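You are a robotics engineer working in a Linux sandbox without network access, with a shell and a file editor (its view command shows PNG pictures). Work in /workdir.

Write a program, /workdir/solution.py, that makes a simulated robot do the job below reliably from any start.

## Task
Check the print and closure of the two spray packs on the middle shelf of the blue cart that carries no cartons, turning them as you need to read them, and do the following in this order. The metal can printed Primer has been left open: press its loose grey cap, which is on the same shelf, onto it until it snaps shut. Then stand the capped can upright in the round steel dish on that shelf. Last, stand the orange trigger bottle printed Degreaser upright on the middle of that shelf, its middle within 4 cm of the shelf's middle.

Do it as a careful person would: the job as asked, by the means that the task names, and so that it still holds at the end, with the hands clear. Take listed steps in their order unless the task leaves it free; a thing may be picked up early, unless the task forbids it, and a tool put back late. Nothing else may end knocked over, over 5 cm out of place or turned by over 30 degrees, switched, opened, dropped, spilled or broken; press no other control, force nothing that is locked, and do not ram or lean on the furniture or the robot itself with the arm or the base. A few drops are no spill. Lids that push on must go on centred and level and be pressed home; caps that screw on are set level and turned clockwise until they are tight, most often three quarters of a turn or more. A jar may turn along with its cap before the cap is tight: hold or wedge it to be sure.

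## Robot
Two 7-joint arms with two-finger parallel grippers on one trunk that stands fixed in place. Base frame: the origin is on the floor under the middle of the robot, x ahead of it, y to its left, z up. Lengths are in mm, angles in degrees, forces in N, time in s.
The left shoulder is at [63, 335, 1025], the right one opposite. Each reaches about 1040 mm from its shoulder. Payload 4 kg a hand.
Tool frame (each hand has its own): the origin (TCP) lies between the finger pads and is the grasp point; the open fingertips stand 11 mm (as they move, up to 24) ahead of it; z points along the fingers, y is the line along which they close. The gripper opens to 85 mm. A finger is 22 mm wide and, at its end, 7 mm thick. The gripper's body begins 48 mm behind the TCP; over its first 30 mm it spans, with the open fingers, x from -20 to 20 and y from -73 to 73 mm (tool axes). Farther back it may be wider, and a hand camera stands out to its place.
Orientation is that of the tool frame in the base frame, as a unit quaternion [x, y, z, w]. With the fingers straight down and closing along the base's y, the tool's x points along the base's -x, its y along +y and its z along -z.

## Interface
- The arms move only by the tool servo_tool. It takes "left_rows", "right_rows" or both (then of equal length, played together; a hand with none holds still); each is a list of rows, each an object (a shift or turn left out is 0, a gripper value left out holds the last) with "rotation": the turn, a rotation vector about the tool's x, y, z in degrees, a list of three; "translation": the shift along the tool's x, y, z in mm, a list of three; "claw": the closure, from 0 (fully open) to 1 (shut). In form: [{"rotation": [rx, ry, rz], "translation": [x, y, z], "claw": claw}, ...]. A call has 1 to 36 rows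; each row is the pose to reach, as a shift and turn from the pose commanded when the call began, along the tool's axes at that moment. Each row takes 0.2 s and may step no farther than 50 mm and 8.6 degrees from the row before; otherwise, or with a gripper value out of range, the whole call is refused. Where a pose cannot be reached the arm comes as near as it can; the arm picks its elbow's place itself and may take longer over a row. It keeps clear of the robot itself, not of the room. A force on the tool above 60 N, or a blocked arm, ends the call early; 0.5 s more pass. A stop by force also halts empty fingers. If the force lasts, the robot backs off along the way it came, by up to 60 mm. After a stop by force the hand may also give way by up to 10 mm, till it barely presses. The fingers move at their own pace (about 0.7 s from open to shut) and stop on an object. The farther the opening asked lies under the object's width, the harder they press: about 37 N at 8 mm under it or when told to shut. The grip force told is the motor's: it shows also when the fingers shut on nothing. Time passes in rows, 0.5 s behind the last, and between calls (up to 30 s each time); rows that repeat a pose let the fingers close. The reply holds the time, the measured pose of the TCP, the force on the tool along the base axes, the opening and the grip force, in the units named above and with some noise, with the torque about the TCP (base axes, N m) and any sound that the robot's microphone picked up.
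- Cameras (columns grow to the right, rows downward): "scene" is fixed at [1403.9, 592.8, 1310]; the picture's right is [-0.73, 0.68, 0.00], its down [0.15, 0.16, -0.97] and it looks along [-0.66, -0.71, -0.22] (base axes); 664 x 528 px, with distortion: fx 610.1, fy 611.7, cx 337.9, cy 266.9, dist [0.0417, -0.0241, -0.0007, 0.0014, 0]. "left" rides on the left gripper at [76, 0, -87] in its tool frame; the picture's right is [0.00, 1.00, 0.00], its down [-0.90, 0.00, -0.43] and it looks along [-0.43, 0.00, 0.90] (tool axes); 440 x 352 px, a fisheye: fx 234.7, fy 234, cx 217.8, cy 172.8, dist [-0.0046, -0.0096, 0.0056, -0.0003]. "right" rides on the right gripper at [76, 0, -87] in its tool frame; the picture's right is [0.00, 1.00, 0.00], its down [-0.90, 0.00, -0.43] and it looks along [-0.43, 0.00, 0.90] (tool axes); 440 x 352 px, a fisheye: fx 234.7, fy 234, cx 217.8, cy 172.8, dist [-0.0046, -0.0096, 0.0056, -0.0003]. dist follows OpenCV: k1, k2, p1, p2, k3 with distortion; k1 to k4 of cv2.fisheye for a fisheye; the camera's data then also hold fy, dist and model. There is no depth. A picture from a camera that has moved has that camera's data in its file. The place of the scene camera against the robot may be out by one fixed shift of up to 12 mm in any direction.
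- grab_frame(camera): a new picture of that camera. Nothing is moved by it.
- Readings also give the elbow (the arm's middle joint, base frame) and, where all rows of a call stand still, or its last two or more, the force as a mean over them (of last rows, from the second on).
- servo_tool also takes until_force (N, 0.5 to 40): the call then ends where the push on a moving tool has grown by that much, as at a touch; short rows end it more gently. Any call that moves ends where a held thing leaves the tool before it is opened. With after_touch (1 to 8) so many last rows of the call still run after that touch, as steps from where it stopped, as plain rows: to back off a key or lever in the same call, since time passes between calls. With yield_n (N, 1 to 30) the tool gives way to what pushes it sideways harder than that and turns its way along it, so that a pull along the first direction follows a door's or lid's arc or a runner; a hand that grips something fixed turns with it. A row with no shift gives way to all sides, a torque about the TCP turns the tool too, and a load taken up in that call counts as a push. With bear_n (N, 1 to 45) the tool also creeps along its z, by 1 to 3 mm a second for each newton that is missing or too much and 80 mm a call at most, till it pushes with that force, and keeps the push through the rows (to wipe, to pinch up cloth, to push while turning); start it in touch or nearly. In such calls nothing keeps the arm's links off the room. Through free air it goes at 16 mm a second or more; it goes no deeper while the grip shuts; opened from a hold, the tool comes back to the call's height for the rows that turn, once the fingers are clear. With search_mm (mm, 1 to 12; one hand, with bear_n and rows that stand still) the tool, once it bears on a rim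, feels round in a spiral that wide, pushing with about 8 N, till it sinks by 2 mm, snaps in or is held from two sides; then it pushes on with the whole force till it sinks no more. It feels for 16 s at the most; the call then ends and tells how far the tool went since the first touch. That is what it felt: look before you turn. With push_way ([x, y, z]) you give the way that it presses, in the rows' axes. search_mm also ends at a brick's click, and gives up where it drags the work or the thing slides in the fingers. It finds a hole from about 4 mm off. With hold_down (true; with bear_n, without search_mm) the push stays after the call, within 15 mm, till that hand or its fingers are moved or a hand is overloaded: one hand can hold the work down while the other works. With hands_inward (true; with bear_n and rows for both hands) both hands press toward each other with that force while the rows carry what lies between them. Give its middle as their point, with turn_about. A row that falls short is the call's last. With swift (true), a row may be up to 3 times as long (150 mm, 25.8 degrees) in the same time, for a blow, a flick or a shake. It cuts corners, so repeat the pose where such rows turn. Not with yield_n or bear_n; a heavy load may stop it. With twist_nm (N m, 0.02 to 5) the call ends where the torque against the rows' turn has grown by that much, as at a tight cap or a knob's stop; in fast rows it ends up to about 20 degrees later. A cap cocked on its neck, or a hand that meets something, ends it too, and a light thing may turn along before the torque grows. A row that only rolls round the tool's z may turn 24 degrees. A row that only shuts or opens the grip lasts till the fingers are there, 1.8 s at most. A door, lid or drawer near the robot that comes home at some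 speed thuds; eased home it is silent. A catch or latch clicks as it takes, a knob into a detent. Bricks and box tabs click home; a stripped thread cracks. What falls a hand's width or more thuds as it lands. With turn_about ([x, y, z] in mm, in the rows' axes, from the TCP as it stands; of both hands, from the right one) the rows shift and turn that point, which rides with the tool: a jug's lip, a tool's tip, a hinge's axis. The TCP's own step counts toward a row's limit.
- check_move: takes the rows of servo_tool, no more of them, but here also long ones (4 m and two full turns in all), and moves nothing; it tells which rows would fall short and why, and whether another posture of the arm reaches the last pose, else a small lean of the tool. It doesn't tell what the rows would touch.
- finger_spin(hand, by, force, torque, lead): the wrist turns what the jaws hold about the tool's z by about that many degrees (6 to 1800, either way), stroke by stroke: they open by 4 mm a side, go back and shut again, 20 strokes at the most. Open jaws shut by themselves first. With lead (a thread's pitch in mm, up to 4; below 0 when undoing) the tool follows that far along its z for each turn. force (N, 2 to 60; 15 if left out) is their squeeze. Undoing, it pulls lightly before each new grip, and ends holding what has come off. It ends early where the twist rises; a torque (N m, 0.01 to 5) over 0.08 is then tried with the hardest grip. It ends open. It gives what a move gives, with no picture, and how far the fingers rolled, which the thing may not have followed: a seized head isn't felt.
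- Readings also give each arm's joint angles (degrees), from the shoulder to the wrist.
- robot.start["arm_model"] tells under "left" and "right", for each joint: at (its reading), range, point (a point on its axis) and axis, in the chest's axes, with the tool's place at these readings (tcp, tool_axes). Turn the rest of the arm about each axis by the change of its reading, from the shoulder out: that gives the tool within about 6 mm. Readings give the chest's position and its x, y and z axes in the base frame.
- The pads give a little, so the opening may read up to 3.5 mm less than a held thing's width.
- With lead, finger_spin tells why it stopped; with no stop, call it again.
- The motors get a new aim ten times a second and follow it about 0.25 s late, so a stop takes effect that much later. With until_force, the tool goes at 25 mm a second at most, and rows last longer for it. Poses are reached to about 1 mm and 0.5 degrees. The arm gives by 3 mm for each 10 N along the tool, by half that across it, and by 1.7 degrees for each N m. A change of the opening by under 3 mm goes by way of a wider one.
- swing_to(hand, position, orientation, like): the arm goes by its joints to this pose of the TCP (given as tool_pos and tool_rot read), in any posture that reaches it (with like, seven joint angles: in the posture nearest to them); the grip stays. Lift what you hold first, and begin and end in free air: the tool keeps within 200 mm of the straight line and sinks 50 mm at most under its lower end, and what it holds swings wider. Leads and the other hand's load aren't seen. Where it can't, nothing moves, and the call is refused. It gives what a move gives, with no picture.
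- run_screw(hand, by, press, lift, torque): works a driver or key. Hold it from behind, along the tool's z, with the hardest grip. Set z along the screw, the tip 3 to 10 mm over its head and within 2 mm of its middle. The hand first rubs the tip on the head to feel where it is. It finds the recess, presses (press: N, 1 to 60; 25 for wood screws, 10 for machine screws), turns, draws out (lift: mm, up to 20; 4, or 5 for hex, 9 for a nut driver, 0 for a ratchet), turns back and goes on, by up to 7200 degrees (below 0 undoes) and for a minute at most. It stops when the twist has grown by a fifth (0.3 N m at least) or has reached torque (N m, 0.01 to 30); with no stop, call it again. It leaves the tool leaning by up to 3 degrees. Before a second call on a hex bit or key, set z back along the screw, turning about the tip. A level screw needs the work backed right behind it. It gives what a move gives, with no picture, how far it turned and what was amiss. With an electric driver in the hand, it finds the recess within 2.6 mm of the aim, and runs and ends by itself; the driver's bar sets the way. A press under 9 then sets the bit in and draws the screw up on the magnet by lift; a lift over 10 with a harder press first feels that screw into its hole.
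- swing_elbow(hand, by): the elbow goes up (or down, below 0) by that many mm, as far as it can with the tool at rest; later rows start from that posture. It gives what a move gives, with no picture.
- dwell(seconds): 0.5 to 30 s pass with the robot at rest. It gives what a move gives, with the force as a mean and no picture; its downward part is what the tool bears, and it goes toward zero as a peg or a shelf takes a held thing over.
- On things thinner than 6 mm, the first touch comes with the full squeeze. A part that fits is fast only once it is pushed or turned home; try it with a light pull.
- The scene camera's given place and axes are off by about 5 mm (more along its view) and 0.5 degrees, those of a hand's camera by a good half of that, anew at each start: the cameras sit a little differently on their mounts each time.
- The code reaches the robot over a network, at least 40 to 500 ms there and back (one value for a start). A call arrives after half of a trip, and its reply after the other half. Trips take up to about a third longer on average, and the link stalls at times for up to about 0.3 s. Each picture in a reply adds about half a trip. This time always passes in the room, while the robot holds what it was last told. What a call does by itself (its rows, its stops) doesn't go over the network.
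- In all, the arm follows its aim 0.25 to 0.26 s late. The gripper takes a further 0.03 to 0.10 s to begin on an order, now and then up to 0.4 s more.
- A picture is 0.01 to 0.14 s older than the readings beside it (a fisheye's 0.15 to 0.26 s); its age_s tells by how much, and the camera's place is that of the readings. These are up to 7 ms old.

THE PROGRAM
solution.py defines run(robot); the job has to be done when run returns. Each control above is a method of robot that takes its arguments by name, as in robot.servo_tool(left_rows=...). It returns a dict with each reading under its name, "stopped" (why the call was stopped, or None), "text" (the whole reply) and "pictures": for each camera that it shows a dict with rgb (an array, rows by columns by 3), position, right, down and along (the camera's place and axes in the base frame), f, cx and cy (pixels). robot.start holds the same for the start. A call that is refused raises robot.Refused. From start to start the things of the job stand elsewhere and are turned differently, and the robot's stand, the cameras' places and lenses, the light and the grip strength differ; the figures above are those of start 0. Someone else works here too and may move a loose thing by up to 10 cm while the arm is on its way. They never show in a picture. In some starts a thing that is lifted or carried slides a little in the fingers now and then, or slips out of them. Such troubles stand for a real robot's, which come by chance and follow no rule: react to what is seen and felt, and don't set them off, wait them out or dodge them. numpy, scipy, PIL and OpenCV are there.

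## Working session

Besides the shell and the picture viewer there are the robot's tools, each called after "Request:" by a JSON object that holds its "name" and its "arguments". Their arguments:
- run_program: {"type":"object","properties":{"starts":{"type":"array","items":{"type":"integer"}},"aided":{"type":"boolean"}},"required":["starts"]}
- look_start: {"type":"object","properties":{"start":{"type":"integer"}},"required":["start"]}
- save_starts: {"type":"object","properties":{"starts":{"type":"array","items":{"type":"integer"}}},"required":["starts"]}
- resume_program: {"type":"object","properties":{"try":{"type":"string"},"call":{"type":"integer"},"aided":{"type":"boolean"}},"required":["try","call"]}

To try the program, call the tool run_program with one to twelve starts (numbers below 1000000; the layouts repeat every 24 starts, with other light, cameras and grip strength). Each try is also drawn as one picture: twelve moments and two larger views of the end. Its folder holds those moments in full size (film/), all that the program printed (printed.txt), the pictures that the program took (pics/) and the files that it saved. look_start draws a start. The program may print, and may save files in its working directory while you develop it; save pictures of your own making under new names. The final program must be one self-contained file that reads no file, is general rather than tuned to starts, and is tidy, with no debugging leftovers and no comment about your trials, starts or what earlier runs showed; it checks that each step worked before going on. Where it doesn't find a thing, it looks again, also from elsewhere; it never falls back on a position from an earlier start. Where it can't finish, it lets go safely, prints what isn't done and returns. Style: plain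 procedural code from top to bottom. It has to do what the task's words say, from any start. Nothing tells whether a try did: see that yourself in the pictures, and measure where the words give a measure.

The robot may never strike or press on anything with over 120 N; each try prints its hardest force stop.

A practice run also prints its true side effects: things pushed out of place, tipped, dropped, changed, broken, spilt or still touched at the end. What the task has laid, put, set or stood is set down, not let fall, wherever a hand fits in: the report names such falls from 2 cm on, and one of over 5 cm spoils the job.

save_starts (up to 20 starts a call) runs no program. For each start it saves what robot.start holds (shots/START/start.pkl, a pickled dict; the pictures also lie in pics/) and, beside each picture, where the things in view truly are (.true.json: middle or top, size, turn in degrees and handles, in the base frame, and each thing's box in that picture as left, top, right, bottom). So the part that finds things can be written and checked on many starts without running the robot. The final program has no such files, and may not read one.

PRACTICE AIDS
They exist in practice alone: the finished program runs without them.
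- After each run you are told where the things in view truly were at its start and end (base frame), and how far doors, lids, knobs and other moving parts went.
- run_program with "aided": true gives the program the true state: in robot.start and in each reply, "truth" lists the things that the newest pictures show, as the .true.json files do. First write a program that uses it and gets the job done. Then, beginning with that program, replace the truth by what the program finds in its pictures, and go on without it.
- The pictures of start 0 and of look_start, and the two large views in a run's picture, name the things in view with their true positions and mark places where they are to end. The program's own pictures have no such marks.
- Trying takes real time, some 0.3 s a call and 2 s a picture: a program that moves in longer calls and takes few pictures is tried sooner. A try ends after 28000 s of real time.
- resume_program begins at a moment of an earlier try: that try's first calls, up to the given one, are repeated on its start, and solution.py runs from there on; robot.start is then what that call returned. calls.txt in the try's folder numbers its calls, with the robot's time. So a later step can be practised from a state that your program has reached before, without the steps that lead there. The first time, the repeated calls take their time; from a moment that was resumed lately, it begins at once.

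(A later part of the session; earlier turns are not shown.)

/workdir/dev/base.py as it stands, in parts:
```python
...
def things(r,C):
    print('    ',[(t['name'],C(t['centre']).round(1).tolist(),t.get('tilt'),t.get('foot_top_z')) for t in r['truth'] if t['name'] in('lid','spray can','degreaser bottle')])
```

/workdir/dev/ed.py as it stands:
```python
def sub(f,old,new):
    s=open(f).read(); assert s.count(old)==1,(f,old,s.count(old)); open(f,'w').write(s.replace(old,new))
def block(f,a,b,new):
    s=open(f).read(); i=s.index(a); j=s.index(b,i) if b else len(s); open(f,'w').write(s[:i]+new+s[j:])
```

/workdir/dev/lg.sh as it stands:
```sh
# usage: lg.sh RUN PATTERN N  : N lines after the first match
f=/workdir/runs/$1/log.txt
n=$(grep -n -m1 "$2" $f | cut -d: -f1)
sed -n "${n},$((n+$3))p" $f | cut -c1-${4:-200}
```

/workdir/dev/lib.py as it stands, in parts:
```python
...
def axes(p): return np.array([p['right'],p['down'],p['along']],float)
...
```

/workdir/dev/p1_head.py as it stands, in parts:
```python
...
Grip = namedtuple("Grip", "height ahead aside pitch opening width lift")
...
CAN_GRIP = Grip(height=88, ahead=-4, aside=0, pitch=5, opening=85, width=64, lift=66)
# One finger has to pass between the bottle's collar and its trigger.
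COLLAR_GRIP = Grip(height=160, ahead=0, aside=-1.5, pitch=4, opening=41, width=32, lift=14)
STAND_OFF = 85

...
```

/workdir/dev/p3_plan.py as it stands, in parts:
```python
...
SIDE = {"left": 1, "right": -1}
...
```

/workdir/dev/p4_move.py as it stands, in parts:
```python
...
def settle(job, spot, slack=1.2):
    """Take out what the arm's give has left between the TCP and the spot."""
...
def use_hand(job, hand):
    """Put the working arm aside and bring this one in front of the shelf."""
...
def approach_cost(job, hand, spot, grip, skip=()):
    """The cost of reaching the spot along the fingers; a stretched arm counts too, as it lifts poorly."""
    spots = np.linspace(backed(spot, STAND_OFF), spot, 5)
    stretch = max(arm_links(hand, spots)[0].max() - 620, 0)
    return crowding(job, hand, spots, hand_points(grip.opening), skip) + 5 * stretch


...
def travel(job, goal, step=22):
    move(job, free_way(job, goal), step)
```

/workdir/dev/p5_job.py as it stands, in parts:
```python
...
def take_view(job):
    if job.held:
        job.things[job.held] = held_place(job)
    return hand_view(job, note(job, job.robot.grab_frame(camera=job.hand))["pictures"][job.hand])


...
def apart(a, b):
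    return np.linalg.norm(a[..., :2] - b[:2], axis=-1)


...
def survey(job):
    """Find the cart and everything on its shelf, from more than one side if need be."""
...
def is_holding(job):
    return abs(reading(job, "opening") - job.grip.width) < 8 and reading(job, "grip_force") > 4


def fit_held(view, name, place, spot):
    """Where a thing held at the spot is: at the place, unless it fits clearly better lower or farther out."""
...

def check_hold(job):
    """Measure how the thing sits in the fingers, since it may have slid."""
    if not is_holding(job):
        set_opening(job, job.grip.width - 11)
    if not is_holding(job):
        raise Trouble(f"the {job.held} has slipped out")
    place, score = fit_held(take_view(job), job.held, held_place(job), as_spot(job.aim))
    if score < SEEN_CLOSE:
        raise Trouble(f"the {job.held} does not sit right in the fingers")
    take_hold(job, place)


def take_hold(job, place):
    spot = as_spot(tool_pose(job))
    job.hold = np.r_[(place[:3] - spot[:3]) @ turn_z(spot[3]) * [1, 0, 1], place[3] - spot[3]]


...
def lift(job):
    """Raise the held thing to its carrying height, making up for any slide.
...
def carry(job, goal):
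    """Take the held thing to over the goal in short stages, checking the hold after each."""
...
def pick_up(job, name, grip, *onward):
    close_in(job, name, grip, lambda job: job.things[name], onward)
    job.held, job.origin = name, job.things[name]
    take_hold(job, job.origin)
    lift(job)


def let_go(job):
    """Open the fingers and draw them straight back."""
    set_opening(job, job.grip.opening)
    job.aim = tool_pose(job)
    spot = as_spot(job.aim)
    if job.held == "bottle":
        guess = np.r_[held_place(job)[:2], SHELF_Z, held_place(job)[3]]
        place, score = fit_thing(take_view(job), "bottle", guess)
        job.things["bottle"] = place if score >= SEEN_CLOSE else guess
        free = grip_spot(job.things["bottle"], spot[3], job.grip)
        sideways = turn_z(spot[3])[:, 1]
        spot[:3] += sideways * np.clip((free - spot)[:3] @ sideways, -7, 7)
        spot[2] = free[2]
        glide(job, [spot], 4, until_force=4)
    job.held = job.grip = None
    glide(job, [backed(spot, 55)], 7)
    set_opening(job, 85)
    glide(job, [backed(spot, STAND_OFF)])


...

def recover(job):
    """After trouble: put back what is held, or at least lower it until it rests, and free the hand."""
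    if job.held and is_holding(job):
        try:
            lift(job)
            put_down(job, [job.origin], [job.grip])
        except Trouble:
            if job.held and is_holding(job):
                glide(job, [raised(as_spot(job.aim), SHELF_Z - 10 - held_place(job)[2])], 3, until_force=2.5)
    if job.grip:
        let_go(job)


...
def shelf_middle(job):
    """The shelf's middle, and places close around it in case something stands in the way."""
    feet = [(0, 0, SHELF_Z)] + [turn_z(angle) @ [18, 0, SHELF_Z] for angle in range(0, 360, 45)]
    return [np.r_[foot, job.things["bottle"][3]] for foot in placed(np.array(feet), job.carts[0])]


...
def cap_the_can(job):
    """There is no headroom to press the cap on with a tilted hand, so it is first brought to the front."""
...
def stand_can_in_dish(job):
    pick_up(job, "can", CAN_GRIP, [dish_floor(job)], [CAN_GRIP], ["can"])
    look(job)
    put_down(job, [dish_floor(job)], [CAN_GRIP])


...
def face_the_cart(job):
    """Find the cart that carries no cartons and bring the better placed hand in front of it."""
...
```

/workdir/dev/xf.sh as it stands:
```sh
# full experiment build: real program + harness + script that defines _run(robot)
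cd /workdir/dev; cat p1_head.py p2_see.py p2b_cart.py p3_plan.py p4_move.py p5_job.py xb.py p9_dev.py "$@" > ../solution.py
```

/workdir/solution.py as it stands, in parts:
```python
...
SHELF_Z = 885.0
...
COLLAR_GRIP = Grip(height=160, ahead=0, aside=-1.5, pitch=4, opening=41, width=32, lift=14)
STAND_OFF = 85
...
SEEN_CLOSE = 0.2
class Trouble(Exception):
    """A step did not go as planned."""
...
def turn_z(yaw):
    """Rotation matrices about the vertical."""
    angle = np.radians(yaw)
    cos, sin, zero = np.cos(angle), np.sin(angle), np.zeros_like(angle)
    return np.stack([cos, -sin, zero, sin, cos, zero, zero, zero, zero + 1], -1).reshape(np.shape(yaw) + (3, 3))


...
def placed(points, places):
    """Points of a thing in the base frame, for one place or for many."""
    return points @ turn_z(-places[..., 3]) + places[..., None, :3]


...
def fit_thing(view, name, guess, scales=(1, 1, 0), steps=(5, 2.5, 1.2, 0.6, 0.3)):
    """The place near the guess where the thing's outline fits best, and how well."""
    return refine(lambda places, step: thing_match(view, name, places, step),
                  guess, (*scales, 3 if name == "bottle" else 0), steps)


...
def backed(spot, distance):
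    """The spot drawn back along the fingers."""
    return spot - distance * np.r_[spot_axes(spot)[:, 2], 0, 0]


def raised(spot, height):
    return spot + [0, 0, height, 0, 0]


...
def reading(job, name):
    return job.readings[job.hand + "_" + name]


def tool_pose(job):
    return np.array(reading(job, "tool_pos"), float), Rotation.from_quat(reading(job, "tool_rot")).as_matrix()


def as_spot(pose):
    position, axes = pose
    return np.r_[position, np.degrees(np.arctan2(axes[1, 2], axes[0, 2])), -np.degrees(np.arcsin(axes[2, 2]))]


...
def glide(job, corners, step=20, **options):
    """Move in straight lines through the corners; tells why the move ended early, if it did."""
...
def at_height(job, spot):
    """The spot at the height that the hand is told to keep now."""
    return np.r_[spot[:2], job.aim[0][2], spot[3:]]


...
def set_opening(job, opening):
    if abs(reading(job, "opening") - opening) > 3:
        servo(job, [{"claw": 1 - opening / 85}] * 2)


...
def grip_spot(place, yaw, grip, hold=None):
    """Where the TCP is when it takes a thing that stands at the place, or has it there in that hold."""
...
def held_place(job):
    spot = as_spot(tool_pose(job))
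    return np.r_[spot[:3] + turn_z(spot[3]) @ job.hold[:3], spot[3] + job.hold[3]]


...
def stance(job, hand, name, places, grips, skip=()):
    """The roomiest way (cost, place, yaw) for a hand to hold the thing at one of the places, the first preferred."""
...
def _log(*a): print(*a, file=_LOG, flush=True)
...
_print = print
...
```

View /workdir/pics/v.png

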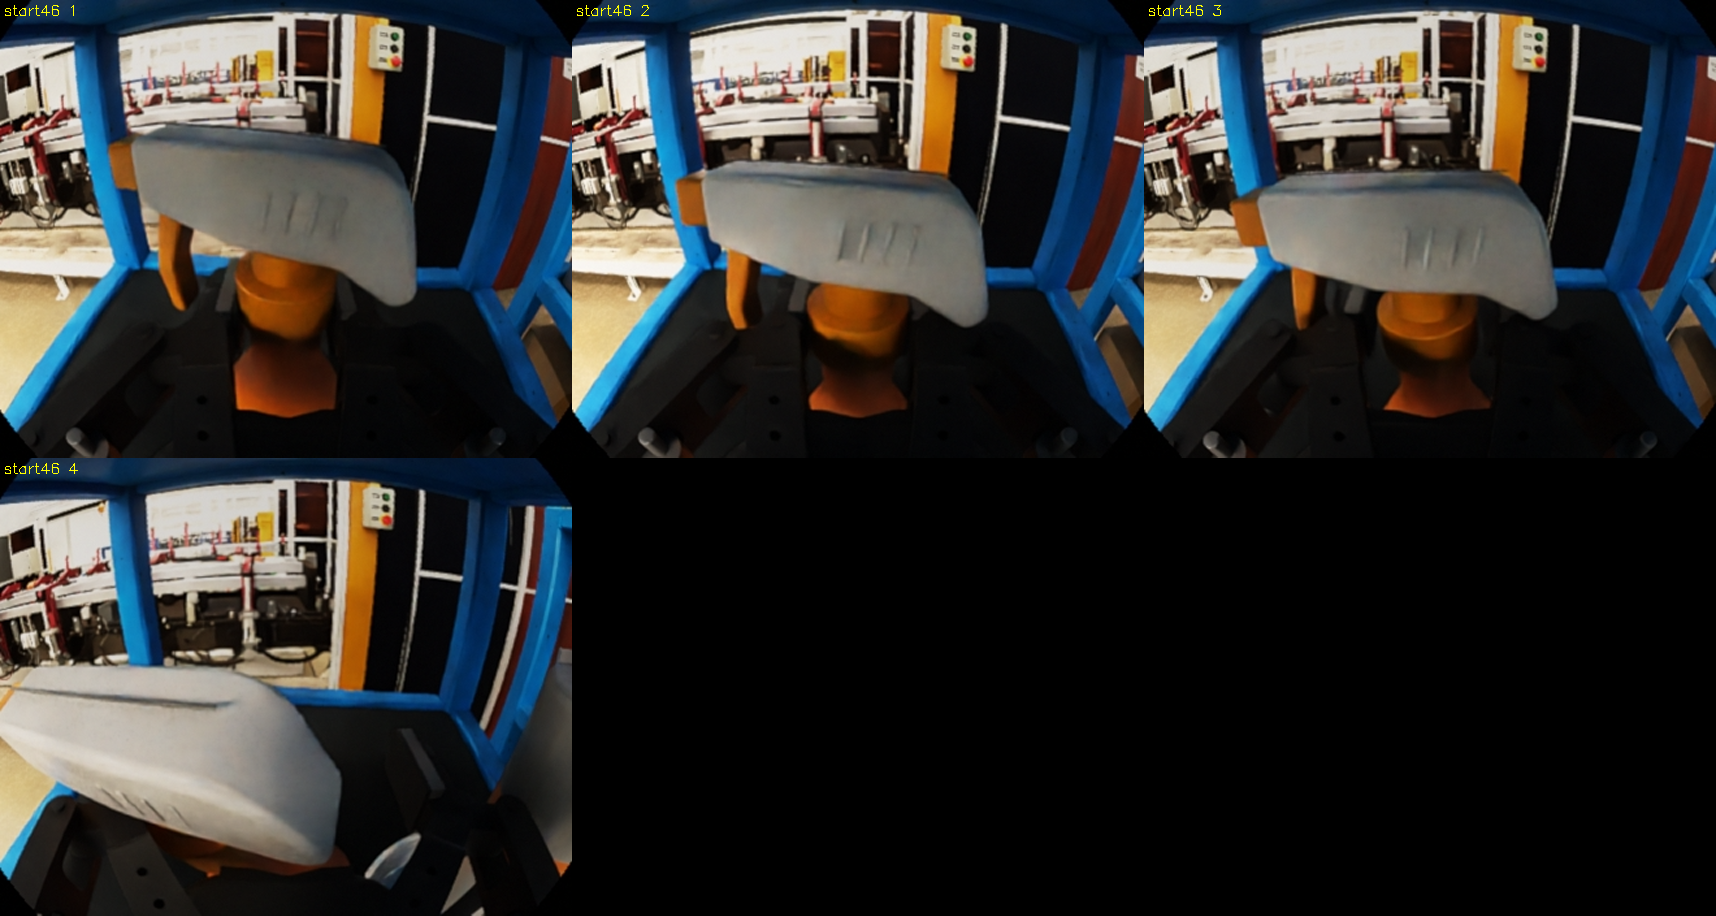

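```bash
cd /workdir/dev
cp p5_job.py p5_job_017.bak
python3 - <<'EOF'
from ed import *
f='p5_job.py'
block(f,'def check_hold(job):','def take_hold(job, place):','''def check_hold(job):
    """Measure how the thing sits in the fingers; tells whether it has kept its place there."""
    firm, before = is_holding(job), job.hold
    if not firm:
        set_opening(job, job.grip.width - 11)
    if not is_holding(job):
        raise Trouble(f"the {job.held} has slipped out")
    place, score = fit_held(take_view(job), job.held, held_place(job), as_spot(job.aim))
    if score < SEEN_CLOSE:
        raise Trouble(f"the {job.held} does not sit right in the fingers")
    take_hold(job, place)
    return firm and abs(job.hold[2] - before[2]) < 5


''')
block(f,'def let_go(job):','def recover(job):','''def leave_collar(job):
    """Free the bottle. Its trigger catches on a finger that is opened high up or far back along its length."""
    place = np.r_[held_place(job)[:2], SHELF_Z, held_place(job)[3]]
    set_opening(job, job.grip.width + 4)
    job.aim = tool_pose(job)
    spot = as_spot(job.aim)
    spot[2] = SHELF_Z + job.grip.height - 4
    glide(job, [spot], 4, until_force=4)
    for distance in (14, 14):
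        spot = backed(spot, distance)
        glide(job, [spot], 5)
        fitted, score = fit_thing(take_view(job), "bottle", place)
        place = fitted if score >= SEEN_CLOSE else place
    job.things["bottle"] = place


def let_go(job):
    """Open the fingers and draw them straight back."""
    spot = as_spot(tool_pose(job))
    if job.held == "bottle":
        leave_collar(job)
        spot[2] = job.aim[0][2]
    else:
        set_opening(job, job.grip.opening)
        job.aim = tool_pose(job)
    job.held = job.grip = None
    glide(job, [backed(spot, 65)], 7)
    set_opening(job, 85)
    glide(job, [backed(spot, STAND_OFF)])


def put_down(job, places, grips):
    """Carry the held thing to one of the places, lower it until it stands and let go."""
    cost, place, yaw = stance(job, job.hand, job.held, places, grips, [job.held])
    if cost == np.inf:
        raise Trouble(f"there is no room to put the {job.held} down")
    carry(job, grip_spot(place, yaw, job.grip, job.hold))
    for _ in range(3):
        spot = grip_spot(place, yaw, job.grip, job.hold)
        touched = glide(job, [at_height(job, spot), raised(spot, -12)], 2.5, until_force=2.5)
        if check_hold(job) and touched and abs(held_place(job)[2] - place[2]) < 7:
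            job.things[job.held] = np.r_[held_place(job)[:2], place[2], held_place(job)[3]]
            let_go(job)
            return
        lift(job)
    raise Trouble(f"the {job.held} did not come to stand where it should")


''')
EOF
cat > x4.py <<'EOF'
# bottle shuttled between its origin and the middle, with the fingers going slack at a random moment
import random
_INJ = dict(at=None, n=0)
_servo = servo
def servo(job, rows, **options):
    if job.held == 'bottle' and _INJ['at'] is not None and 'translation' in rows[0] and is_holding(job):
        _INJ['n'] += 1
        last = options.get('until_force') == 2.5
        if _INJ['n'] == _INJ['at'] or last:
            k = random.randrange(min(len(rows), 4)); _INJ['at'] = None
            rows = [dict(r, claw=1 - (reading(job, 'opening') + 2.2) / 85) if i >= k else r for i, r in enumerate(rows)]
            _log('   INJECT row', k, 'of', len(rows), 'last' if last else '')
    return _servo(job, rows, **options)
def tb(job):
    b = {t['name']: t for t in job.readings['truth']}['degreaser bottle']; yaw = b['yaw'] + 180
    return np.r_[np.array(b['centre'][:2]) - 8.3 * turn_z(yaw)[:2, 0], 885, yaw], b['tilt']
def _run(robot):
    job = SimpleNamespace(robot=robot, readings=dict(robot.start), shifts={}, carts=[], things={}, hand=None, aim=None,
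                          at_cart=False, grip=None, held=None, hold=None, origin=None, capped=False, snapped=False)
    face_the_cart(job); survey(job)
    random.seed(int(job.carts[0][0]))
    home = job.things['bottle'].copy(); out = []
    for k in range(4):
        goal = [np.r_[placed(np.array([[0, 60., SHELF_Z]]), job.carts[0])[0], job.things['bottle'][3]]] if k % 2 == 0 else [np.r_[home[:3], job.things['bottle'][3]]]
        _log('===== cycle', k)
        try:
            pick_up(job, 'bottle', COLLAR_GRIP, goal, [COLLAR_GRIP], ['bottle'])
            _INJ.update(at=random.choice([1, 2, 3, 4]), n=0)
            put_down(job, goal, [COLLAR_GRIP])
        except Trouble as t:
            _log('>>> Trouble', t); out.append(str(t)); recover(job)
        take_view(job); p, t = tb(job)
        _log('   == RESULT', p[:2] - goal[0][:2], 'tilt', t, 'dyaw', p[3] - goal[0][3]); out.append((int(apart(p, goal[0])), t))
        if t > 2: break
    _print(out)
EOF
sh xf.sh x4.py; python3 -m py_compile ../solution.py
```

```text
(no output)
```

Request:
{"name": "run_program", "arguments": {"starts": [48,50,53,55,57,60,62,65], "aided": true}}

```text
start 48: the program ran to its end; ended at 75 s after 41 calls; force stops 0; side effects: spray is still touched; spray trigger is still touched; picture: runs/021_start48/film.png
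truly, at the start (base frame, mm): spray can middle [736.0, -17.0, 974.0], turned -90.0 degrees; dish top [764.0, -154.0, 899.0], turned -90.0 degrees; degreaser bottle middle [919.0, 108.0, 997.0], turned -90.0 degrees; left blue cart middle shelf top [884.0, -42.0, 885.0], turned -100.0 degrees
truly, at the end (base frame, mm): spray can middle [736.0, -17.0, 974.0], turned -90.0 degrees; dish top [764.0, -154.0, 899.0], turned -90.0 degrees; degreaser bottle middle [823.0, 82.0, 1000.0], turned -125.0 degrees; left blue cart middle shelf top [884.0, -42.0, 885.0], turned -100.0 degrees; degreaser bottle trigger middle [842.0, 122.0, 1059.0], turned to -0.0 degrees (shut 0.0, open 20.0); lid middle [749.0, 100.0, 911.0], turned -90.0 degrees; steel parts dish middle [764.0, -154.0, 906.0], turned -90.0 degrees; left blue cart middle [884.0, -42.0, 702.0], turned -100.0 degrees
truly, parts that move: degreaser bottle trigger turns from 0 (shut) to 20 (open) degrees: -0 at the start, -0 to -0 on the way, -0 at the end
[(91, 14)]

start 50: the program ran to its end; ended at 107 s after 48 calls; force stops 0; side effects: spray is still touched; spray trigger is still touched; picture: runs/021_start50/film.png
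truly, at the start (base frame, mm): spray can middle [787.0, -89.0, 974.0], turned -90.0 degrees; dish top [815.0, -225.0, 899.0], turned -90.0 degrees; degreaser bottle middle [970.0, 37.0, 997.0], turned -90.0 degrees; left blue cart middle shelf top [935.0, -114.0, 885.0], turned -100.0 degrees
truly, at the end (base frame, mm): spray can middle [787.0, -89.0, 974.0], turned -90.0 degrees; degreaser bottle middle [888.0, 61.0, 996.0], turned -115.0 degrees; degreaser bottle trigger middle [879.0, 105.0, 1056.0], turned to -0.0 degrees (shut 0.0, open 20.0); lid middle [800.0, 28.0, 911.0], turned -90.0 degrees; steel parts dish middle [815.0, -225.0, 906.0], turned -90.0 degrees; left blue cart middle [935.0, -114.0, 702.0], turned -100.0 degrees
truly, parts that move: degreaser bottle trigger turns from 0 (shut) to 20 (open) degrees: -0 at the start, -0 to -0 on the way, -0 at the end
['the bottle does not sit right in the fingers', (122, 23)]

start 53: the program ran to its end; ended at 74 s after 41 calls; force stops 0; side effects: spray is still touched; spray trigger is still touched; picture: runs/021_start53/film.png
truly, at the start (base frame, mm): spray can middle [822.0, -17.0, 974.0], turned -90.0 degrees; dish top [850.0, -154.0, 899.0], turned -90.0 degrees; degreaser bottle middle [1005.0, 108.0, 997.0], turned -90.0 degrees; left blue cart middle shelf top [970.0, -42.0, 885.0], turned -100.0 degrees
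truly, at the end (base frame, mm): spray can middle [822.0, -17.0, 974.0], turned -90.0 degrees; dish top [850.0, -153.0, 899.0], turned -90.0 degrees; degreaser bottle middle [915.0, 89.0, 999.0], turned -128.0 degrees; left blue cart middle shelf top [970.0, -42.0, 885.0], turned -100.0 degrees; degreaser bottle trigger middle [934.0, 123.0, 1063.0], turned to -0.0 degrees (shut 0.0, open 20.0); lid middle [835.0, 100.0, 911.0], turned -90.0 degrees; steel parts dish middle [850.0, -153.0, 906.0], turned -90.0 degrees; left blue cart middle [970.0, -42.0, 702.0], turned -100.0 degrees
truly, parts that move: degreaser bottle trigger turns from 0 (shut) to 20 (open) degrees: -0 at the start, -0 to -0 on the way, -0 at the end
[(97, 9)]

start 55: the program ran to its end; ended at 84 s after 47 calls; force stops 0; side effects: none; picture: runs/021_start55/film.png
truly, at the start (base frame, mm): spray can middle [666.0, -17.0, 974.0], turned -90.0 degrees; dish top [694.0, -153.0, 899.0], turned -90.0 degrees; degreaser bottle middle [849.0, 109.0, 997.0], turned -90.0 degrees; left blue cart middle shelf top [814.0, -42.0, 885.0], turned -100.0 degrees; lid middle [679.0, 100.0, 911.0], turned -90.0 degrees
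truly, at the end (base frame, mm): spray can middle [666.0, -17.0, 974.0], turned -90.0 degrees; dish top [694.0, -153.0, 899.0], turned -90.0 degrees; degreaser bottle middle [793.0, 20.0, 997.0], turned -174.0 degrees; left blue cart middle shelf top [814.0, -42.0, 885.0], turned -100.0 degrees; degreaser bottle trigger middle [824.0, 23.0, 1065.0], turned to -0.0 degrees (shut 0.0, open 20.0); lid middle [679.0, 100.0, 911.0], turned -90.0 degrees; steel parts dish middle [694.0, -153.0, 906.0], turned -90.0 degrees; left blue cart middle [814.0, -42.0, 702.0], turned -100.0 degrees
truly, parts that move: degreaser bottle trigger turns from 0 (shut) to 20 (open) degrees: -0 at the start, -0 to -0 on the way, -0 at the end
[(38, 0), 'there is no free way', (106, 0), 'there is no free way', (38, 0), 'there is no free way', (106, 0)]

start 57: the program ran to its end; ended at 77 s after 41 calls; force stops 0; side effects: spray is still touched; spray trigger is still touched; picture: runs/021_start57/film.png
truly, at the start (base frame, mm): spray can middle [677.0, 33.0, 974.0], turned -90.0 degrees; dish top [705.0, -103.0, 899.0], turned -90.0 degrees; degreaser bottle middle [860.0, 159.0, 997.0], turned -90.0 degrees; left blue cart middle shelf top [825.0, 8.0, 885.0], turned -100.0 degrees
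truly, at the end (base frame, mm): spray can middle [677.0, 33.0, 974.0], turned -90.0 degrees; dish top [705.0, -103.0, 899.0], turned -90.0 degrees; degreaser bottle middle [764.0, 133.0, 1000.0], turned -128.0 degrees; left blue cart middle shelf top [825.0, 8.0, 885.0], turned -100.0 degrees; degreaser bottle trigger middle [787.0, 171.0, 1060.0], turned to -0.0 degrees (shut 0.0, open 20.0); lid middle [690.0, 150.0, 911.0], turned -90.0 degrees; steel parts dish middle [705.0, -103.0, 906.0], turned -90.0 degrees; left blue cart middle [825.0, 8.0, 702.0], turned -100.0 degrees
truly, parts that move: degreaser bottle trigger turns from 0 (shut) to 20 (open) degrees: -0 at the start, -0 to -0 on the way, -0 at the end
[(96, 12)]

start 60: the program ran to its end; ended at 102 s after 49 calls; force stops 0; side effects: none; picture: runs/021_start60/film.png
truly, at the start (base frame, mm): spray can middle [787.0, -160.0, 974.0], turned -90.0 degrees; dish top [815.0, -297.0, 899.0], turned -90.0 degrees; degreaser bottle middle [970.0, -35.0, 997.0], turned -90.0 degrees; left blue cart middle shelf top [935.0, -185.0, 885.0], turned -100.0 degrees
truly, at the end (base frame, mm): spray can middle [787.0, -160.0, 974.0], turned -90.0 degrees; degreaser bottle middle [944.0, -116.0, 997.0], turned -111.0 degrees; left blue cart middle shelf top [935.0, -185.0, 885.0], turned -100.0 degrees; degreaser bottle trigger middle [955.0, -88.0, 1065.0], turned to -0.0 degrees (shut 0.0, open 20.0); lid middle [800.0, -43.0, 911.0], turned -90.0 degrees; steel parts dish middle [815.0, -297.0, 906.0], turned -90.0 degrees; left blue cart middle [935.0, -185.0, 702.0], turned -100.0 degrees
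truly, parts that move: degreaser bottle trigger turns from 0 (shut) to 20 (open) degrees: -0 at the start, -0 to -0 on the way, -0 at the end
[(2, 0), 'there is no free way', (82, 0), 'there is no free way', (2, 0), 'there is no free way', (82, 0)]

start 62: the program ran to its end; ended at 188 s after 116 calls; force stops 0; side effects: spray is still touched; spray trigger is still touched; picture: runs/021_start62/film.png
truly, at the start (base frame, mm): spray can middle [811.0, -67.0, 974.0], turned -90.0 degrees; dish top [839.0, -204.0, 899.0], turned -90.0 degrees; degreaser bottle middle [994.0, 58.0, 997.0], turned -90.0 degrees; left blue cart middle shelf top [959.0, -92.0, 885.0], turned -100.0 degrees
truly, at the end (base frame, mm): spray can middle [811.0, -67.0, 974.0], turned -90.0 degrees; dish top [839.0, -204.0, 899.0], turned -90.0 degrees; degreaser bottle middle [902.0, 29.0, 996.0], turned -137.0 degrees; left blue cart middle shelf top [959.0, -92.0, 885.0], turned -100.0 degrees; lid middle [824.0, 50.0, 911.0], turned -90.0 degrees; steel parts dish middle [839.0, -204.0, 906.0], turned -90.0 degrees; left blue cart middle [959.0, -92.0, 702.0], turned -100.0 degrees
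truly, parts that move: degreaser bottle trigger turns from 0 (shut) to 20 (open) degrees: -0 at the start, -0 to -0 on the way, -0 at the end
[(0, 0), (2, 0), (91, 25)]

start 65: the program ran to its end; ended at 74 s after 39 calls; force stops 0; side effects: spray trigger is still touched; picture: runs/021_start65/film.png
truly, at the start (base frame, mm): spray can middle [787.0, 133.0, 974.0], turned -90.0 degrees; dish top [815.0, -4.0, 899.0], turned -90.0 degrees; degreaser bottle middle [970.0, 258.0, 997.0], turned -90.0 degrees; left blue cart middle shelf top [935.0, 108.0, 885.0], turned -100.0 degrees
truly, at the end (base frame, mm): spray can middle [787.0, 133.0, 974.0], turned -90.0 degrees; dish top [815.0, -4.0, 899.0], turned -90.0 degrees; degreaser bottle middle [881.0, 269.0, 999.0], turned -109.0 degrees; degreaser bottle trigger middle [889.0, 308.0, 1063.0], turned to -0.0 degrees (shut 0.0, open 20.0); lid middle [800.0, 250.0, 911.0], turned -90.0 degrees; steel parts dish middle [815.0, -4.0, 906.0], turned -90.0 degrees; left blue cart middle [935.0, 108.0, 702.0], turned -100.0 degrees
truly, parts that move: degreaser bottle trigger turns from 0 (shut) to 20 (open) degrees: -0 at the start, -0 to -0 on the way, -0 at the end
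['the bottle does not sit right in the fingers', (112, 9)]
```

```bash
cd /workdir && for s in 48 53 57; do echo "#### $s"; sh dev/lg.sh 021_start$s "INJECT" 60 165 | grep -v "inhand\|pic " | sed 's/q \[[^]]*\]//' ; done
```

```text
#### 48
   INJECT row 1 of 5 
24 t53 l put_down/carry [  -1.6   79.5 1061.2  -17.     4. ] F [-1.  -1.1 -0.4] o 33.6 0.4  stopped in row 3 (left hand): the force on
      TRUE bottle [ -3.7  74.6 881. ] yaw 71.0 tilt 6.0
25 t54 l check_hold/set_opening [  -1.4   80.1 1061.1  -16.9    4. ] F [-0.8 -1.3  2.9] o 33.6 30.4   
      hold [   3.1    0.  -176.3  103. ] err [5.3 4.5 3.8 5.1]
27 t57 l carry/lift [  -1.1   79.9 1073.3  -16.9    4.4] F [ 0.4  0.1 -5.9] o 33.6 29.5   
      TRUE bottle [ -3.7  74.6 894. ] yaw 71.0 tilt 6.0
      hold [   3.4    0.  -176.   103. ] err [5.9 4.3 3.3 5. ]
29 t59 l put_down/carry [  -4.7   62.5 1073.5  -22.8    4.1] F [-0.6  0.4 -4.6] o 33.6 29.2   
      TRUE bottle [ -7.7  58.  894. ] yaw 65.0 tilt 6.0
      hold [   2.1   -0.  -175.4  103.9] err [4.9 3.7 4.1 6.1]
31 t63 l <module>/put_down [  -5.2   61.8 1061.2  -22.7    4.2] F [-0.9  0.4 -2.6] o 33.6 29.5  stopped in row 9 (left hand): the forc
      TRUE bottle [ -7.5  57.  881. ] yaw 65.0 tilt 6.0
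      hold [   1.6   -0.  -175.7  103. ] err [3.8 4.2 4.5 5.2]
33 t65 l let_go/leave_collar [  -5.1   61.1 1061.2  -22.8    4.5] F [ 0.1 -0.2 -1.7] o 33.6 29.9  stopped in row 3 (left hand): the fo
34 t67 l let_go/leave_collar [ -17.5   65.1 1060.9  -22.8    2.1] F [ 0.6 -3.3 14.4] o 33.6 30.0   
      TRUE bottle [-16.1  58.6 882. ] yaw 64.0 tilt 5.0
36 t70 l let_go/leave_collar [ -31.8   70.1 1059.5  -22.8    2.9] F [-0.8 -0.6 -1. ] o 33.6 29.7  stopped in row 6 (left hand): the ar
      TRUE bottle [-25.   62.2 881. ] yaw 63.0 tilt 8.0
38 t72 l put_down/let_go [ -64.7   87.4 1063.2  -22.7    4.5] F [-0.2  0.5 -4.8] o 33.4 29.6   {'stops so far': 1}
      TRUE bottle [-59.6  80.5 885. ] yaw 63.0 tilt 7.0
39 t74 l let_go/set_opening [ -64.3   87.1 1063.5  -22.6    4.3] F [ 0.3 -0.4  0.3] o 84.7 0.0   {'stops so far': 1}
      TRUE bottle [-72.7  98.8 879. ] yaw 58.0 tilt 13.0
40 t75 l put_down/let_go [ -83.8   94.  1063.5  -22.8    4.3] F [ 0.2 -0.9 -2.6] o 84.7 0.0   {'stops so far': 1}
      TRUE bottle [-84.8 103.  877. ] yaw 56.0 tilt 14.0
   == RESULT [-72.8  56. ] tilt 14 dyaw -31.30000000000001
#### 53
   INJECT row 0 of 5 
24 t53 l put_down/carry [   4.    86.2 1062.8  -15.5    3.4] F [-0.5 -1.5  0.4] o 34.3 4.3  stopped in row 1 (left hand): the force on
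      TRUE bottle [ -3.3  78.7 880. ] yaw 72.0 tilt 9.0
      hold [   1.3    0.  -176.7  106.9] err [8.5 7.1 6.1 9.4]
26 t55 l carry/lift [   4.6   87.  1064.6  -15.4    4.1] F [-0.4 -0.5 -5. ] o 34.3 3.6   
27 t56 l check_hold/set_opening [   4.4   87.5 1063.1  -15.3    4.4] F [ 0.2 -0.7 -4.7] o 34.3 34.2   
      hold [   1.    0. -177.  106.] err [8.2 6.3 6.1 9.6]
29 t59 l put_down/carry [   0.6   58.6 1070.   -23.     4.8] F [ 0.   0.2 -5.4] o 34.3 34.5   
      TRUE bottle [ -8.  53. 887.] yaw 64.0 tilt 9.0
      hold [  -0.2    0.  -175.5  105.1] err [8.4 5.7 7.5 8.1]
31 t63 l <module>/put_down [   0.3   60.5 1062.6  -23.1    4.4] F [ 0.1  0.2 -3.1] o 34.0 34.5  stopped in row 8 (left hand): the forc
      TRUE bottle [ -8.3  54.9 880. ] yaw 64.0 tilt 8.0
      hold [  -0.6    0.  -175.2  105.1] err [8.  5.8 7.4 8. ]
33 t65 l let_go/leave_collar [   0.5   59.6 1062.4  -23.     4.5] F [-0.2 -0.1 -1.6] o 34.0 34.0  stopped in row 3 (left hand): the fo
34 t67 l let_go/leave_collar [ -12.7   63.2 1061.9  -23.     2.9] F [ 1.  -2.3 13.4] o 34.0 33.4   
      TRUE bottle [-15.9  56.7 881. ] yaw 63.0 tilt 7.0
36 t69 l let_go/leave_collar [ -25.8   69.6 1060.4  -22.9    3.7] F [ 0.8 -0.6 -1.5] o 34.0 33.4  stopped in row 6 (left hand): the ar
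      TRUE bottle [-24.9  61.3 880. ] yaw 62.0 tilt 9.0
38 t72 l put_down/let_go [ -59.7   85.9 1063.8  -22.9    4.8] F [ 0.5  0.2 -5.3] o 34.0 33.3   {'stops so far': 1}
      TRUE bottle [-59.4  78.5 883. ] yaw 62.0 tilt 8.0
39 t73 l let_go/set_opening [ -59.3   86.2 1065.3  -22.9    4.3] F [-0.1  0.1 -0.1] o 85.2 0.1   {'stops so far': 1}
      TRUE bottle [-70.7 106.8 881. ] yaw 52.0 tilt 8.0
40 t74 l put_down/let_go [ -77.7   94.4 1065.7  -22.9    4.3] F [-1.3 -0.3 -0.2] o 85.2 0.0   {'stops so far': 1}
      TRUE bottle [-80.8 112.1 880. ] yaw 52.0 tilt 9.0
   == RESULT [-70.3  66.9] tilt 9 dyaw -38.0
#### 57
   INJECT row 1 of 5 
24 t54 l put_down/carry [   1.9   78.3 1062.   -15.2    4.1] F [ 1.  -0.1 -1.3] o 34.9 0.3  stopped in row 2 (left hand): the force on
      TRUE bottle [ -4.6  72.5 880. ] yaw 69.0 tilt 8.0
25 t55 l check_hold/set_opening [   1.4   79.6 1062.2  -15.8    3.8] F [ 0.1 -0.7  1.3] o 34.0 41.9   
      hold [   0.6   -0.  -176.1  102.4] err [6.8 5.9 6.1 7.6]
27 t58 l carry/lift [   1.6   79.5 1074.4  -15.7    4.2] F [ 0.8  0.  -5.3] o 34.0 41.6   
      TRUE bottle [ -4.8  73.5 893. ] yaw 69.0 tilt 8.0
      hold [   1.9   -0.  -177.6  101.5] err [8.3 5.4 4.8 6.8]
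29 t61 l put_down/carry [  -1.5   57.6 1072.9  -23.5    3.7] F [ 2.4  2.6 -3.7] o 34.0 42.1   {'the left forearm leant on something, u
      TRUE bottle [ -8.4  53.1 892. ] yaw 61.0 tilt 7.0
      hold [  -0.6    0.  -175.2  101.5] err [6.3 4.7 6.7 7. ]
31 t64 l <module>/put_down [  -1.5   57.6 1062.2  -23.5    3.9] F [ 0.6  0.7 -3.1] o 34.0 42.2  stopped in row 8 (left hand): the forc
      TRUE bottle [ -8.4  53.1 881. ] yaw 61.0 tilt 7.0
      hold [   1.5   -0.  -176.4  103.3] err [8.2 3.9 4.8 8.7]
33 t66 l let_go/leave_collar [  -1.8   58.1 1062.2  -23.4    3.8] F [ 0.5 -0.3 -3.5] o 34.0 42.1  stopped in row 3 (left hand): the fo
34 t68 l let_go/leave_collar [ -12.2   60.9 1062.2  -23.5    1.3] F [ 1.9 -4.7 14.9] o 34.0 41.1   {'the left forearm leant on somethi
      TRUE bottle [-15.9  54.9 882. ] yaw 60.0 tilt 7.0
36 t71 l let_go/leave_collar [ -27.1   66.7 1060.8  -23.8    2.9] F [-1.2 -1.2 -0.7] o 34.0 41.6  stopped in row 7 (left hand): the ar
      TRUE bottle [-25.   59.5 880. ] yaw 59.0 tilt 8.0
38 t73 l put_down/let_go [ -60.9   83.5 1064.1  -23.7    3.9] F [-0.4 -0.5 -4.8] o 34.0 41.7   {'stops so far': 1}
      TRUE bottle [-60.3  76.5 884. ] yaw 60.0 tilt 8.0
39 t76 l let_go/set_opening [ -60.5   83.3 1063.7  -23.3    4. ] F [ 0.  -0.1  0.3] o 85.3 0.0   {'stops so far': 1}
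      TRUE bottle [-75.3  99.7 879. ] yaw 54.0 tilt 13.0
40 t77 l put_down/let_go [ -78.6   91.6 1064.8  -23.3    3.9] F [-1.  -0.9 -0.5] o 85.3 0.1   {'stops so far': 1}
      TRUE bottle [-85.7 105.2 878. ] yaw 52.0 tilt 12.0
   == RESULT [-74.3  61.6] tilt 12 dyaw -44.89999999999999
```

```bash
cd /workdir && for s in 50 65 55; do echo "#### $s"; sh dev/lg.sh 021_start$s "INJECT" 50 165 | grep -v "pic " | sed 's/q \[[^]]*\]//' ; done
```

```text
#### 50
   INJECT row 1 of 5 
31 t81 l put_down/carry [   2.7  106.8 1060.4   -3.4    3.7] F [ 0.4 -0.9  2.8] o 35.1 0.7  stopped in row 3 (left hand): the force on
      TRUE bottle [ -1.8  94.9 879. ] yaw 81.0 tilt 12.0
32 t82 l check_hold/set_opening [   2.4  106.4 1056.7   -3.5    4. ] F [-0.6  0.2  1.6] o 35.1 41.1   
      inhand 0.17
      inhand 0.24
>>> Trouble the bottle does not sit right in the fingers
      stance left bottle 236 [  8.8 144.7 885.   89.4] yaw 0 0.1s
34 t86 l put_down/carry [   8.   143.6 1056.6    0.7    4.1] F [-0.4 -1.5  1.9] o 35.1 40.9   
      TRUE bottle [  3.7 131.4 879. ] yaw 86.0 tilt 12.0
      inhand 0.15
      inhand 0.25
      hold [   4.     0.  -172.8  109. ] err [ 8.3 12.3  4.8 13.8]
36 t89 l carry/lift [   9.   144.8 1056.8    0.7    4.7] F [ 0.3  0.5 -4.8] o 35.1 40.8   
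      inhand 0.23
      inhand 0.23
      hold [   4.7    0.  -172.5  108.1] err [ 9.4 11.3  5.3 12.8]
38 t94 l recover/put_down [   5.1  144.1 1056.7    0.7    4. ] F [0.2 0.1 0.5] o 35.1 40.8  stopped in row 11 (left hand): the force o
      TRUE bottle [  1.4 133.  879. ] yaw 86.0 tilt 11.0
      inhand 0.26
      inhand 0.26
      hold [   3.7    0.  -173.1  108.1] err [ 7.4 11.1  4.6 12.8]
40 t96 l let_go/leave_collar [   4.2  144.6 1056.9    0.7    4.1] F [-0.9 -0.6  0.9] o 34.5 41.0  stopped in row 3 (left hand): the fo
41 t98 l let_go/leave_collar [  -9.   143.5 1056.8    0.8    3.2] F [ 0.4 -1.3 10. ] o 34.5 41.0   
      TRUE bottle [ -8.  132.4 880. ] yaw 84.0 tilt 11.0
43 t100 l let_go/leave_collar [ -22.1  142.6 1056.3    0.7    3.3] F [-0.2 -2.3 10.1] o 34.5 41.0   
      TRUE bottle [-17.3 131.8 878. ] yaw 82.0 tilt 12.0
45 t103 l put_down/let_go [ -58.3  143.  1053.1    0.7    3.3] F [ 1.7 -1.6  4. ] o 34.5 40.7   
      TRUE bottle [-44.7 133.2 877. ] yaw 77.0 tilt 18.0
46 t105 l let_go/set_opening [ -59.   142.8 1047.4    0.7    4.3] F [ 0.1 -1.5 -3. ] o 85.1 0.0   
      TRUE bottle [-63.4 150.6 875. ] yaw 67.0 tilt 25.0
47 t106 l put_down/let_go [ -79.4  143.2 1050.2    0.7    4.2] F [-0.7  0.  -1.7] o 85.1 0.0   
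      TRUE bottle [-78.8 156.2 879. ] yaw 65.0 tilt 23.0
   == RESULT [-59.6 106.8] tilt 23 dyaw -27.69999999999999
#### 65
   INJECT row 0 of 5 
25 t54 l put_down/carry [   3.6   89.6 1071.5   -9.6    4.1] F [ 0.7  0.  -4.7] o 35.3 1.3   
      TRUE bottle [ -0.7  76.9 884. ] yaw 81.0 tilt 14.0
26 t55 l check_hold/set_opening [   3.3   90.  1072.1   -9.5    4.1] F [0.3 0.6 0.6] o 35.1 29.4   
      inhand 0.20
      inhand 0.20
>>> Trouble the bottle does not sit right in the fingers
      stance left bottle 42 [  7.8 146.  885.   90. ] yaw 0 0.1s
28 t59 l put_down/carry [   6.   117.9 1072.7   -4.8    4.2] F [-0.5  0.   0.6] o 35.1 30.2   
      TRUE bottle [  2.3 104.7 885. ] yaw 86.0 tilt 14.0
      inhand 0.20
      inhand 0.20
30 t62 l <module>/recover [   6.3  118.7 1065.1   -4.8    4. ] F [ 0.5 -1.  -0.3] o 35.1 29.8  stopped in row 7 (left hand): the force
      TRUE bottle [  2.3 104.7 878. ] yaw 86.0 tilt 14.0
31 t63 l let_go/leave_collar [   6.4  118.7 1065.1   -4.8    4.1] F [-0.1  0.   1.5] o 35.1 29.4  stopped in row 3 (left hand): the fo
32 t65 l let_go/leave_collar [  -6.3  118.6 1064.6   -4.4    1.7] F [ 1.9 -0.8 18.1] o 35.1 30.0   
      TRUE bottle [ -5.9 104.3 879. ] yaw 85.0 tilt 13.0
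34 t68 l let_go/leave_collar [ -23.   123.9 1061.2   -4.5    3.2] F [-1.1 -0.5  1. ] o 35.1 30.7  stopped in row 7 (left hand): the ar
      TRUE bottle [-17.2 108.4 876. ] yaw 82.0 tilt 16.0
36 t70 l recover/let_go [ -57.8  125.1 1063.1   -5.1    4.4] F [ 0.8 -0.5 -0.2] o 35.1 29.7   {'stops so far': 1}
      TRUE bottle [-50.4 110.7 879. ] yaw 80.0 tilt 16.0
37 t72 l let_go/set_opening [ -58.1  124.6 1063.6   -5.     3.9] F [ 0.1 -0.9  0.8] o 85.2 0.1   {'stops so far': 1}
      TRUE bottle [-71.1 139.9 881. ] yaw 71.0 tilt 8.0
38 t74 l recover/let_go [ -77.1  126.7 1064.2   -5.     3.9] F [ 1.1  1.1 -0.5] o 85.2 0.1   {'stops so far': 1}
      TRUE bottle [-82.4 141.  880. ] yaw 71.0 tilt 9.0
   == RESULT [-65.5  91.4] tilt 9 dyaw -19.0
#### 55
   INJECT row 0 of 5 
22 t50 l put_down/carry [   6.7  119.6 1059.5   -5.5    4.1] F [-0.2 -0.6 -2.7] o 34.8 0.0  stopped in row 1 (left hand): the force on
      TRUE bottle [  3.9 116.2 883. ] yaw 83.0 tilt 3.0
23 t52 l check_hold/set_opening [   6.2  118.9 1059.7   -5.5    3.9] F [0.5 0.3 2.3] o 32.9 24.3   
      inhand 0.16
      inhand 0.28
      hold [  -0.9    0.  -174.8  101.5] err [1.4 2.8 1.9 3.1]
25 t55 l carry/lift [   6.5  119.7 1074.    -5.5    4. ] F [ 0.4 -0.2 -5.1] o 32.9 23.8   
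      TRUE bottle [  3.7 117.2 897. ] yaw 83.0 tilt 3.0
      inhand 0.26
      inhand 0.26
      hold [  -1.     0.  -174.5  101.5] err [1.8 2.7 2.5 3. ]
27 t58 l put_down/carry [   0.6   92.1 1073.9  -11.4    4. ] F [-0.2  0.2 -4.4] o 32.9 24.3   
      TRUE bottle [ -2.5  89.8 897. ] yaw 77.0 tilt 3.0
      inhand 0.26
      inhand 0.26
      hold [  -0.3    0.  -174.2  101.5] err [2.8 2.3 2.7 3.2]
29 t61 l put_down/carry [  -3.2   64.7 1073.3  -17.     4. ] F [ 0.   0.3 -5.1] o 32.9 24.1   
      TRUE bottle [ -6.7  62.9 897. ] yaw 71.0 tilt 3.0
      inhand 0.30
      inhand 0.30
      hold [  -1.1    0.  -175.1   99.7] err [2.5 2.1 1.2 1.7]
31 t64 l <module>/put_down [  -2.3   63.5 1059.5  -17.     4. ] F [ 1.8 -0.5 -2.3] o 32.9 24.0  stopped in row 10 (left hand): the for
      TRUE bottle [ -5.6  62.1 883. ] yaw 71.0 tilt 3.0
      inhand 0.35
      inhand 0.35
      hold [  -1.1    0.  -174.5  101.5] err [2.2 1.7 2.  3.5]
33 t67 l leave_collar/set_opening [  -2.3   63.9 1059.5  -17.1    3.9] F [-0.8 -0.3  0.7] o 36.0 0.1   
34 t69 l let_go/leave_collar [  -1.9   63.7 1039.3  -17.2    4. ] F [-1.3 -0.8  0.5] o 36.3 0.9   
35 t70 l let_go/leave_collar [ -15.1   68.4 1040.8  -17.1    4. ] F [ 0.2  0.  -1.2] o 36.3 0.1   
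      TRUE bottle [-16.   63.4 883. ] yaw 55.0 tilt 4.0
37 t72 l let_go/leave_collar [ -29.9   72.6 1042.6  -17.2    3.9] F [-0.4 -0.1 -0.4] o 36.3 0.1   
      TRUE bottle [-25.   66.1 882. ] yaw 52.0 tilt 6.0
39 t74 l put_down/let_go [ -63.9   83.4 1046.3  -17.2    4. ] F [-0.2  0.3  0.5] o 36.3 0.3   
      TRUE bottle [-40.1  68.  883. ] yaw 22.0 tilt 8.0
40 t76 l let_go/set_opening [ -64.    83.3 1046.1  -17.2    3.9] F [0.  0.7 0.1] o 85.1 0.0   
      TRUE bottle [-39.3  54.1 885. ] yaw 6.0 tilt 1.0
41 t77 l put_down/let_go [ -82.8   88.2 1048.1  -17.2    3.9] F [-0.3  0.5  0.1] o 85.1 0.1   
   == RESULT [-38.1  -3.2] tilt 0 dyaw -83.4
===== cycle 1
      stance left bottle 1443 [-30.   73.6 885.   58. ] yaw -24 0.1s
      stance right bottle 1920 [-30.   73.6 885.   58. ] yaw -18 0.1s
      stance left bottle 42 [ 10.3 149.3 885.   58. ] yaw 0 0.1s
```

```bash
cd /workdir/dev
mkdir -p collar && cp p1_head.py p2_see.py p3_plan.py p4_move.py collar/ && cp p5_job_017.bak collar/p5_job.py
python3 - <<'EOF'
from ed import *
block('p1_head.py',"# One finger has to pass","STAND_OFF = 85",'''# Low on the body, since a finger at the neck catches on the trigger; the width is that of the narrow side.
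BOTTLE_GRIP = Grip(height=66, ahead=0, aside=0, pitch=8, opening=85, width=52, lift=16)
''')
f='p5_job.py'
block(f,'def leave_collar(job):','def put_down(job, places, grips):','''def let_go(job):
    """Open the fingers and draw them straight back."""
    set_opening(job, 85)
    job.aim = tool_pose(job)
    job.held = job.grip = None
    glide(job, [backed(as_spot(job.aim), STAND_OFF)], 7)


''')
sub(f,'''abs(reading(job, "opening") - job.grip.width) < 8 and''','''reading(job, "opening") > job.grip.width - 8 and''')
s=open(f).read().replace('COLLAR_GRIP','BOTTLE_GRIP'); open(f,'w').write(s)
EOF
cat > x5.py <<'EOF'
# whole job up to the bottle, then body grips at several yaws, aimed by the truth
def tb(job):
    b = {t['name']: t for t in job.readings['truth']}['degreaser bottle']; yaw = b['yaw'] + 180
    return np.r_[np.array(b['centre'][:2]) - 8.3 * turn_z(yaw)[:2, 0], b['foot_top_z'][0], yaw], b['tilt']
def pic(job, tag):
    take_view(job); p, t = tb(job); s = as_spot(tool_pose(job))
    _log('   ==', tag, 'inhand', ((p[:3] - s[:3]) @ turn_z(s[3])), 'theta %.0f' % (p[3] - s[3] - 90), 'z', p[2], 'tilt', t, 'F', np.array(reading(job, 'force')), 'o', reading(job, 'opening'), reading(job, 'grip_force'), 'pic', len(_SHOTS) - 1)
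    return p, t
def _run(robot):
    job = SimpleNamespace(robot=robot, readings=dict(robot.start), shifts={}, carts=[], things={}, hand=None, aim=None,
                          at_cart=False, grip=None, held=None, hold=None, origin=None, capped=False, snapped=False)
    face_the_cart(job); survey(job); cap_the_can(job); survey(job); stand_can_in_dish(job); survey(job)
    G = BOTTLE_GRIP
    for hand in SIDE:
        _log('costs', hand, {t: round(min(9999, approach_cost(job, hand, grip_spot(job.things['bottle'], job.carts[0][3] + t, G), G, ['bottle']))) for t in range(-36, 49, 6)})
    hand = min(SIDE, key=lambda hand: stance(job, hand, 'bottle', [job.things['bottle']], [G])[0] + stance(job, hand, 'bottle', shelf_middle(job), [G], ['bottle'])[0])
    use_hand(job, hand)
    for k, off in enumerate((0, 8, 16)):
        _, place, yaw = stance(job, hand, 'bottle', [job.things['bottle']], [G], ['bottle'])
        if k == 0: yaw0 = yaw
        yaw = yaw0 - off * SIDE[hand]
        _log('===== variant', off, yaw - job.carts[0][3])
        travel(job, backed(grip_spot(place, yaw, G), STAND_OFF)); p, t = pic(job, 'standoff')
        s = grip_spot(np.r_[p[:2], 885, p[3]], yaw, G)
        glide(job, [backed(s, 42)], 5, until_force=4); settle(job, backed(s, 42), 1); pic(job, 'near')
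        glide(job, [s], 5, until_force=4); pic(job, 'around')
        set_opening(job, 41); pic(job, 'shut')
        glide(job, [raised(s, 16)], 7); pic(job, 'lifted')
        side = np.r_[turn_z(yaw)[:, 1], 0, 0]
        glide(job, [raised(s, 16) - 30 * side], 8, until_force=3.5); pic(job, 'carried')
        servo(job, [{}] * 15); pic(job, 'waited')
        if k != 1:
            o = reading(job, 'opening'); position, axes = job.aim
            servo(job, [{'translation': (axes.T @ (side[:3] * 6 * (i + 1))).tolist(), 'claw': max(0, 1 - (o + 2.2) / 85)} for i in range(5)], until_force=3.5); job.aim = tool_pose(job); pic(job, 'slack')
            servo(job, [{'claw': 1 - 41 / 85}] * 2); pic(job, 'reshut')
            s2 = raised(as_spot(job.aim), 14); glide(job, [s2], 7); pic(job, 'relifted')
        s2 = as_spot(job.aim); s2[:2] = s[:2]
        glide(job, [s2, raised(s2, -34)], 2.5, until_force=2.5); pic(job, 'touch')
        set_opening(job, 85); job.aim = tool_pose(job); pic(job, 'open')
        glide(job, [backed(as_spot(job.aim), STAND_OFF)], 7); p, t = pic(job, 'left')
        if t > 2: break
        job.things['bottle'] = np.r_[p[:2], 885, p[3]]
EOF
sh xf.sh x5.py; python3 -m py_compile ../solution.py
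```

```text
(no output)
```

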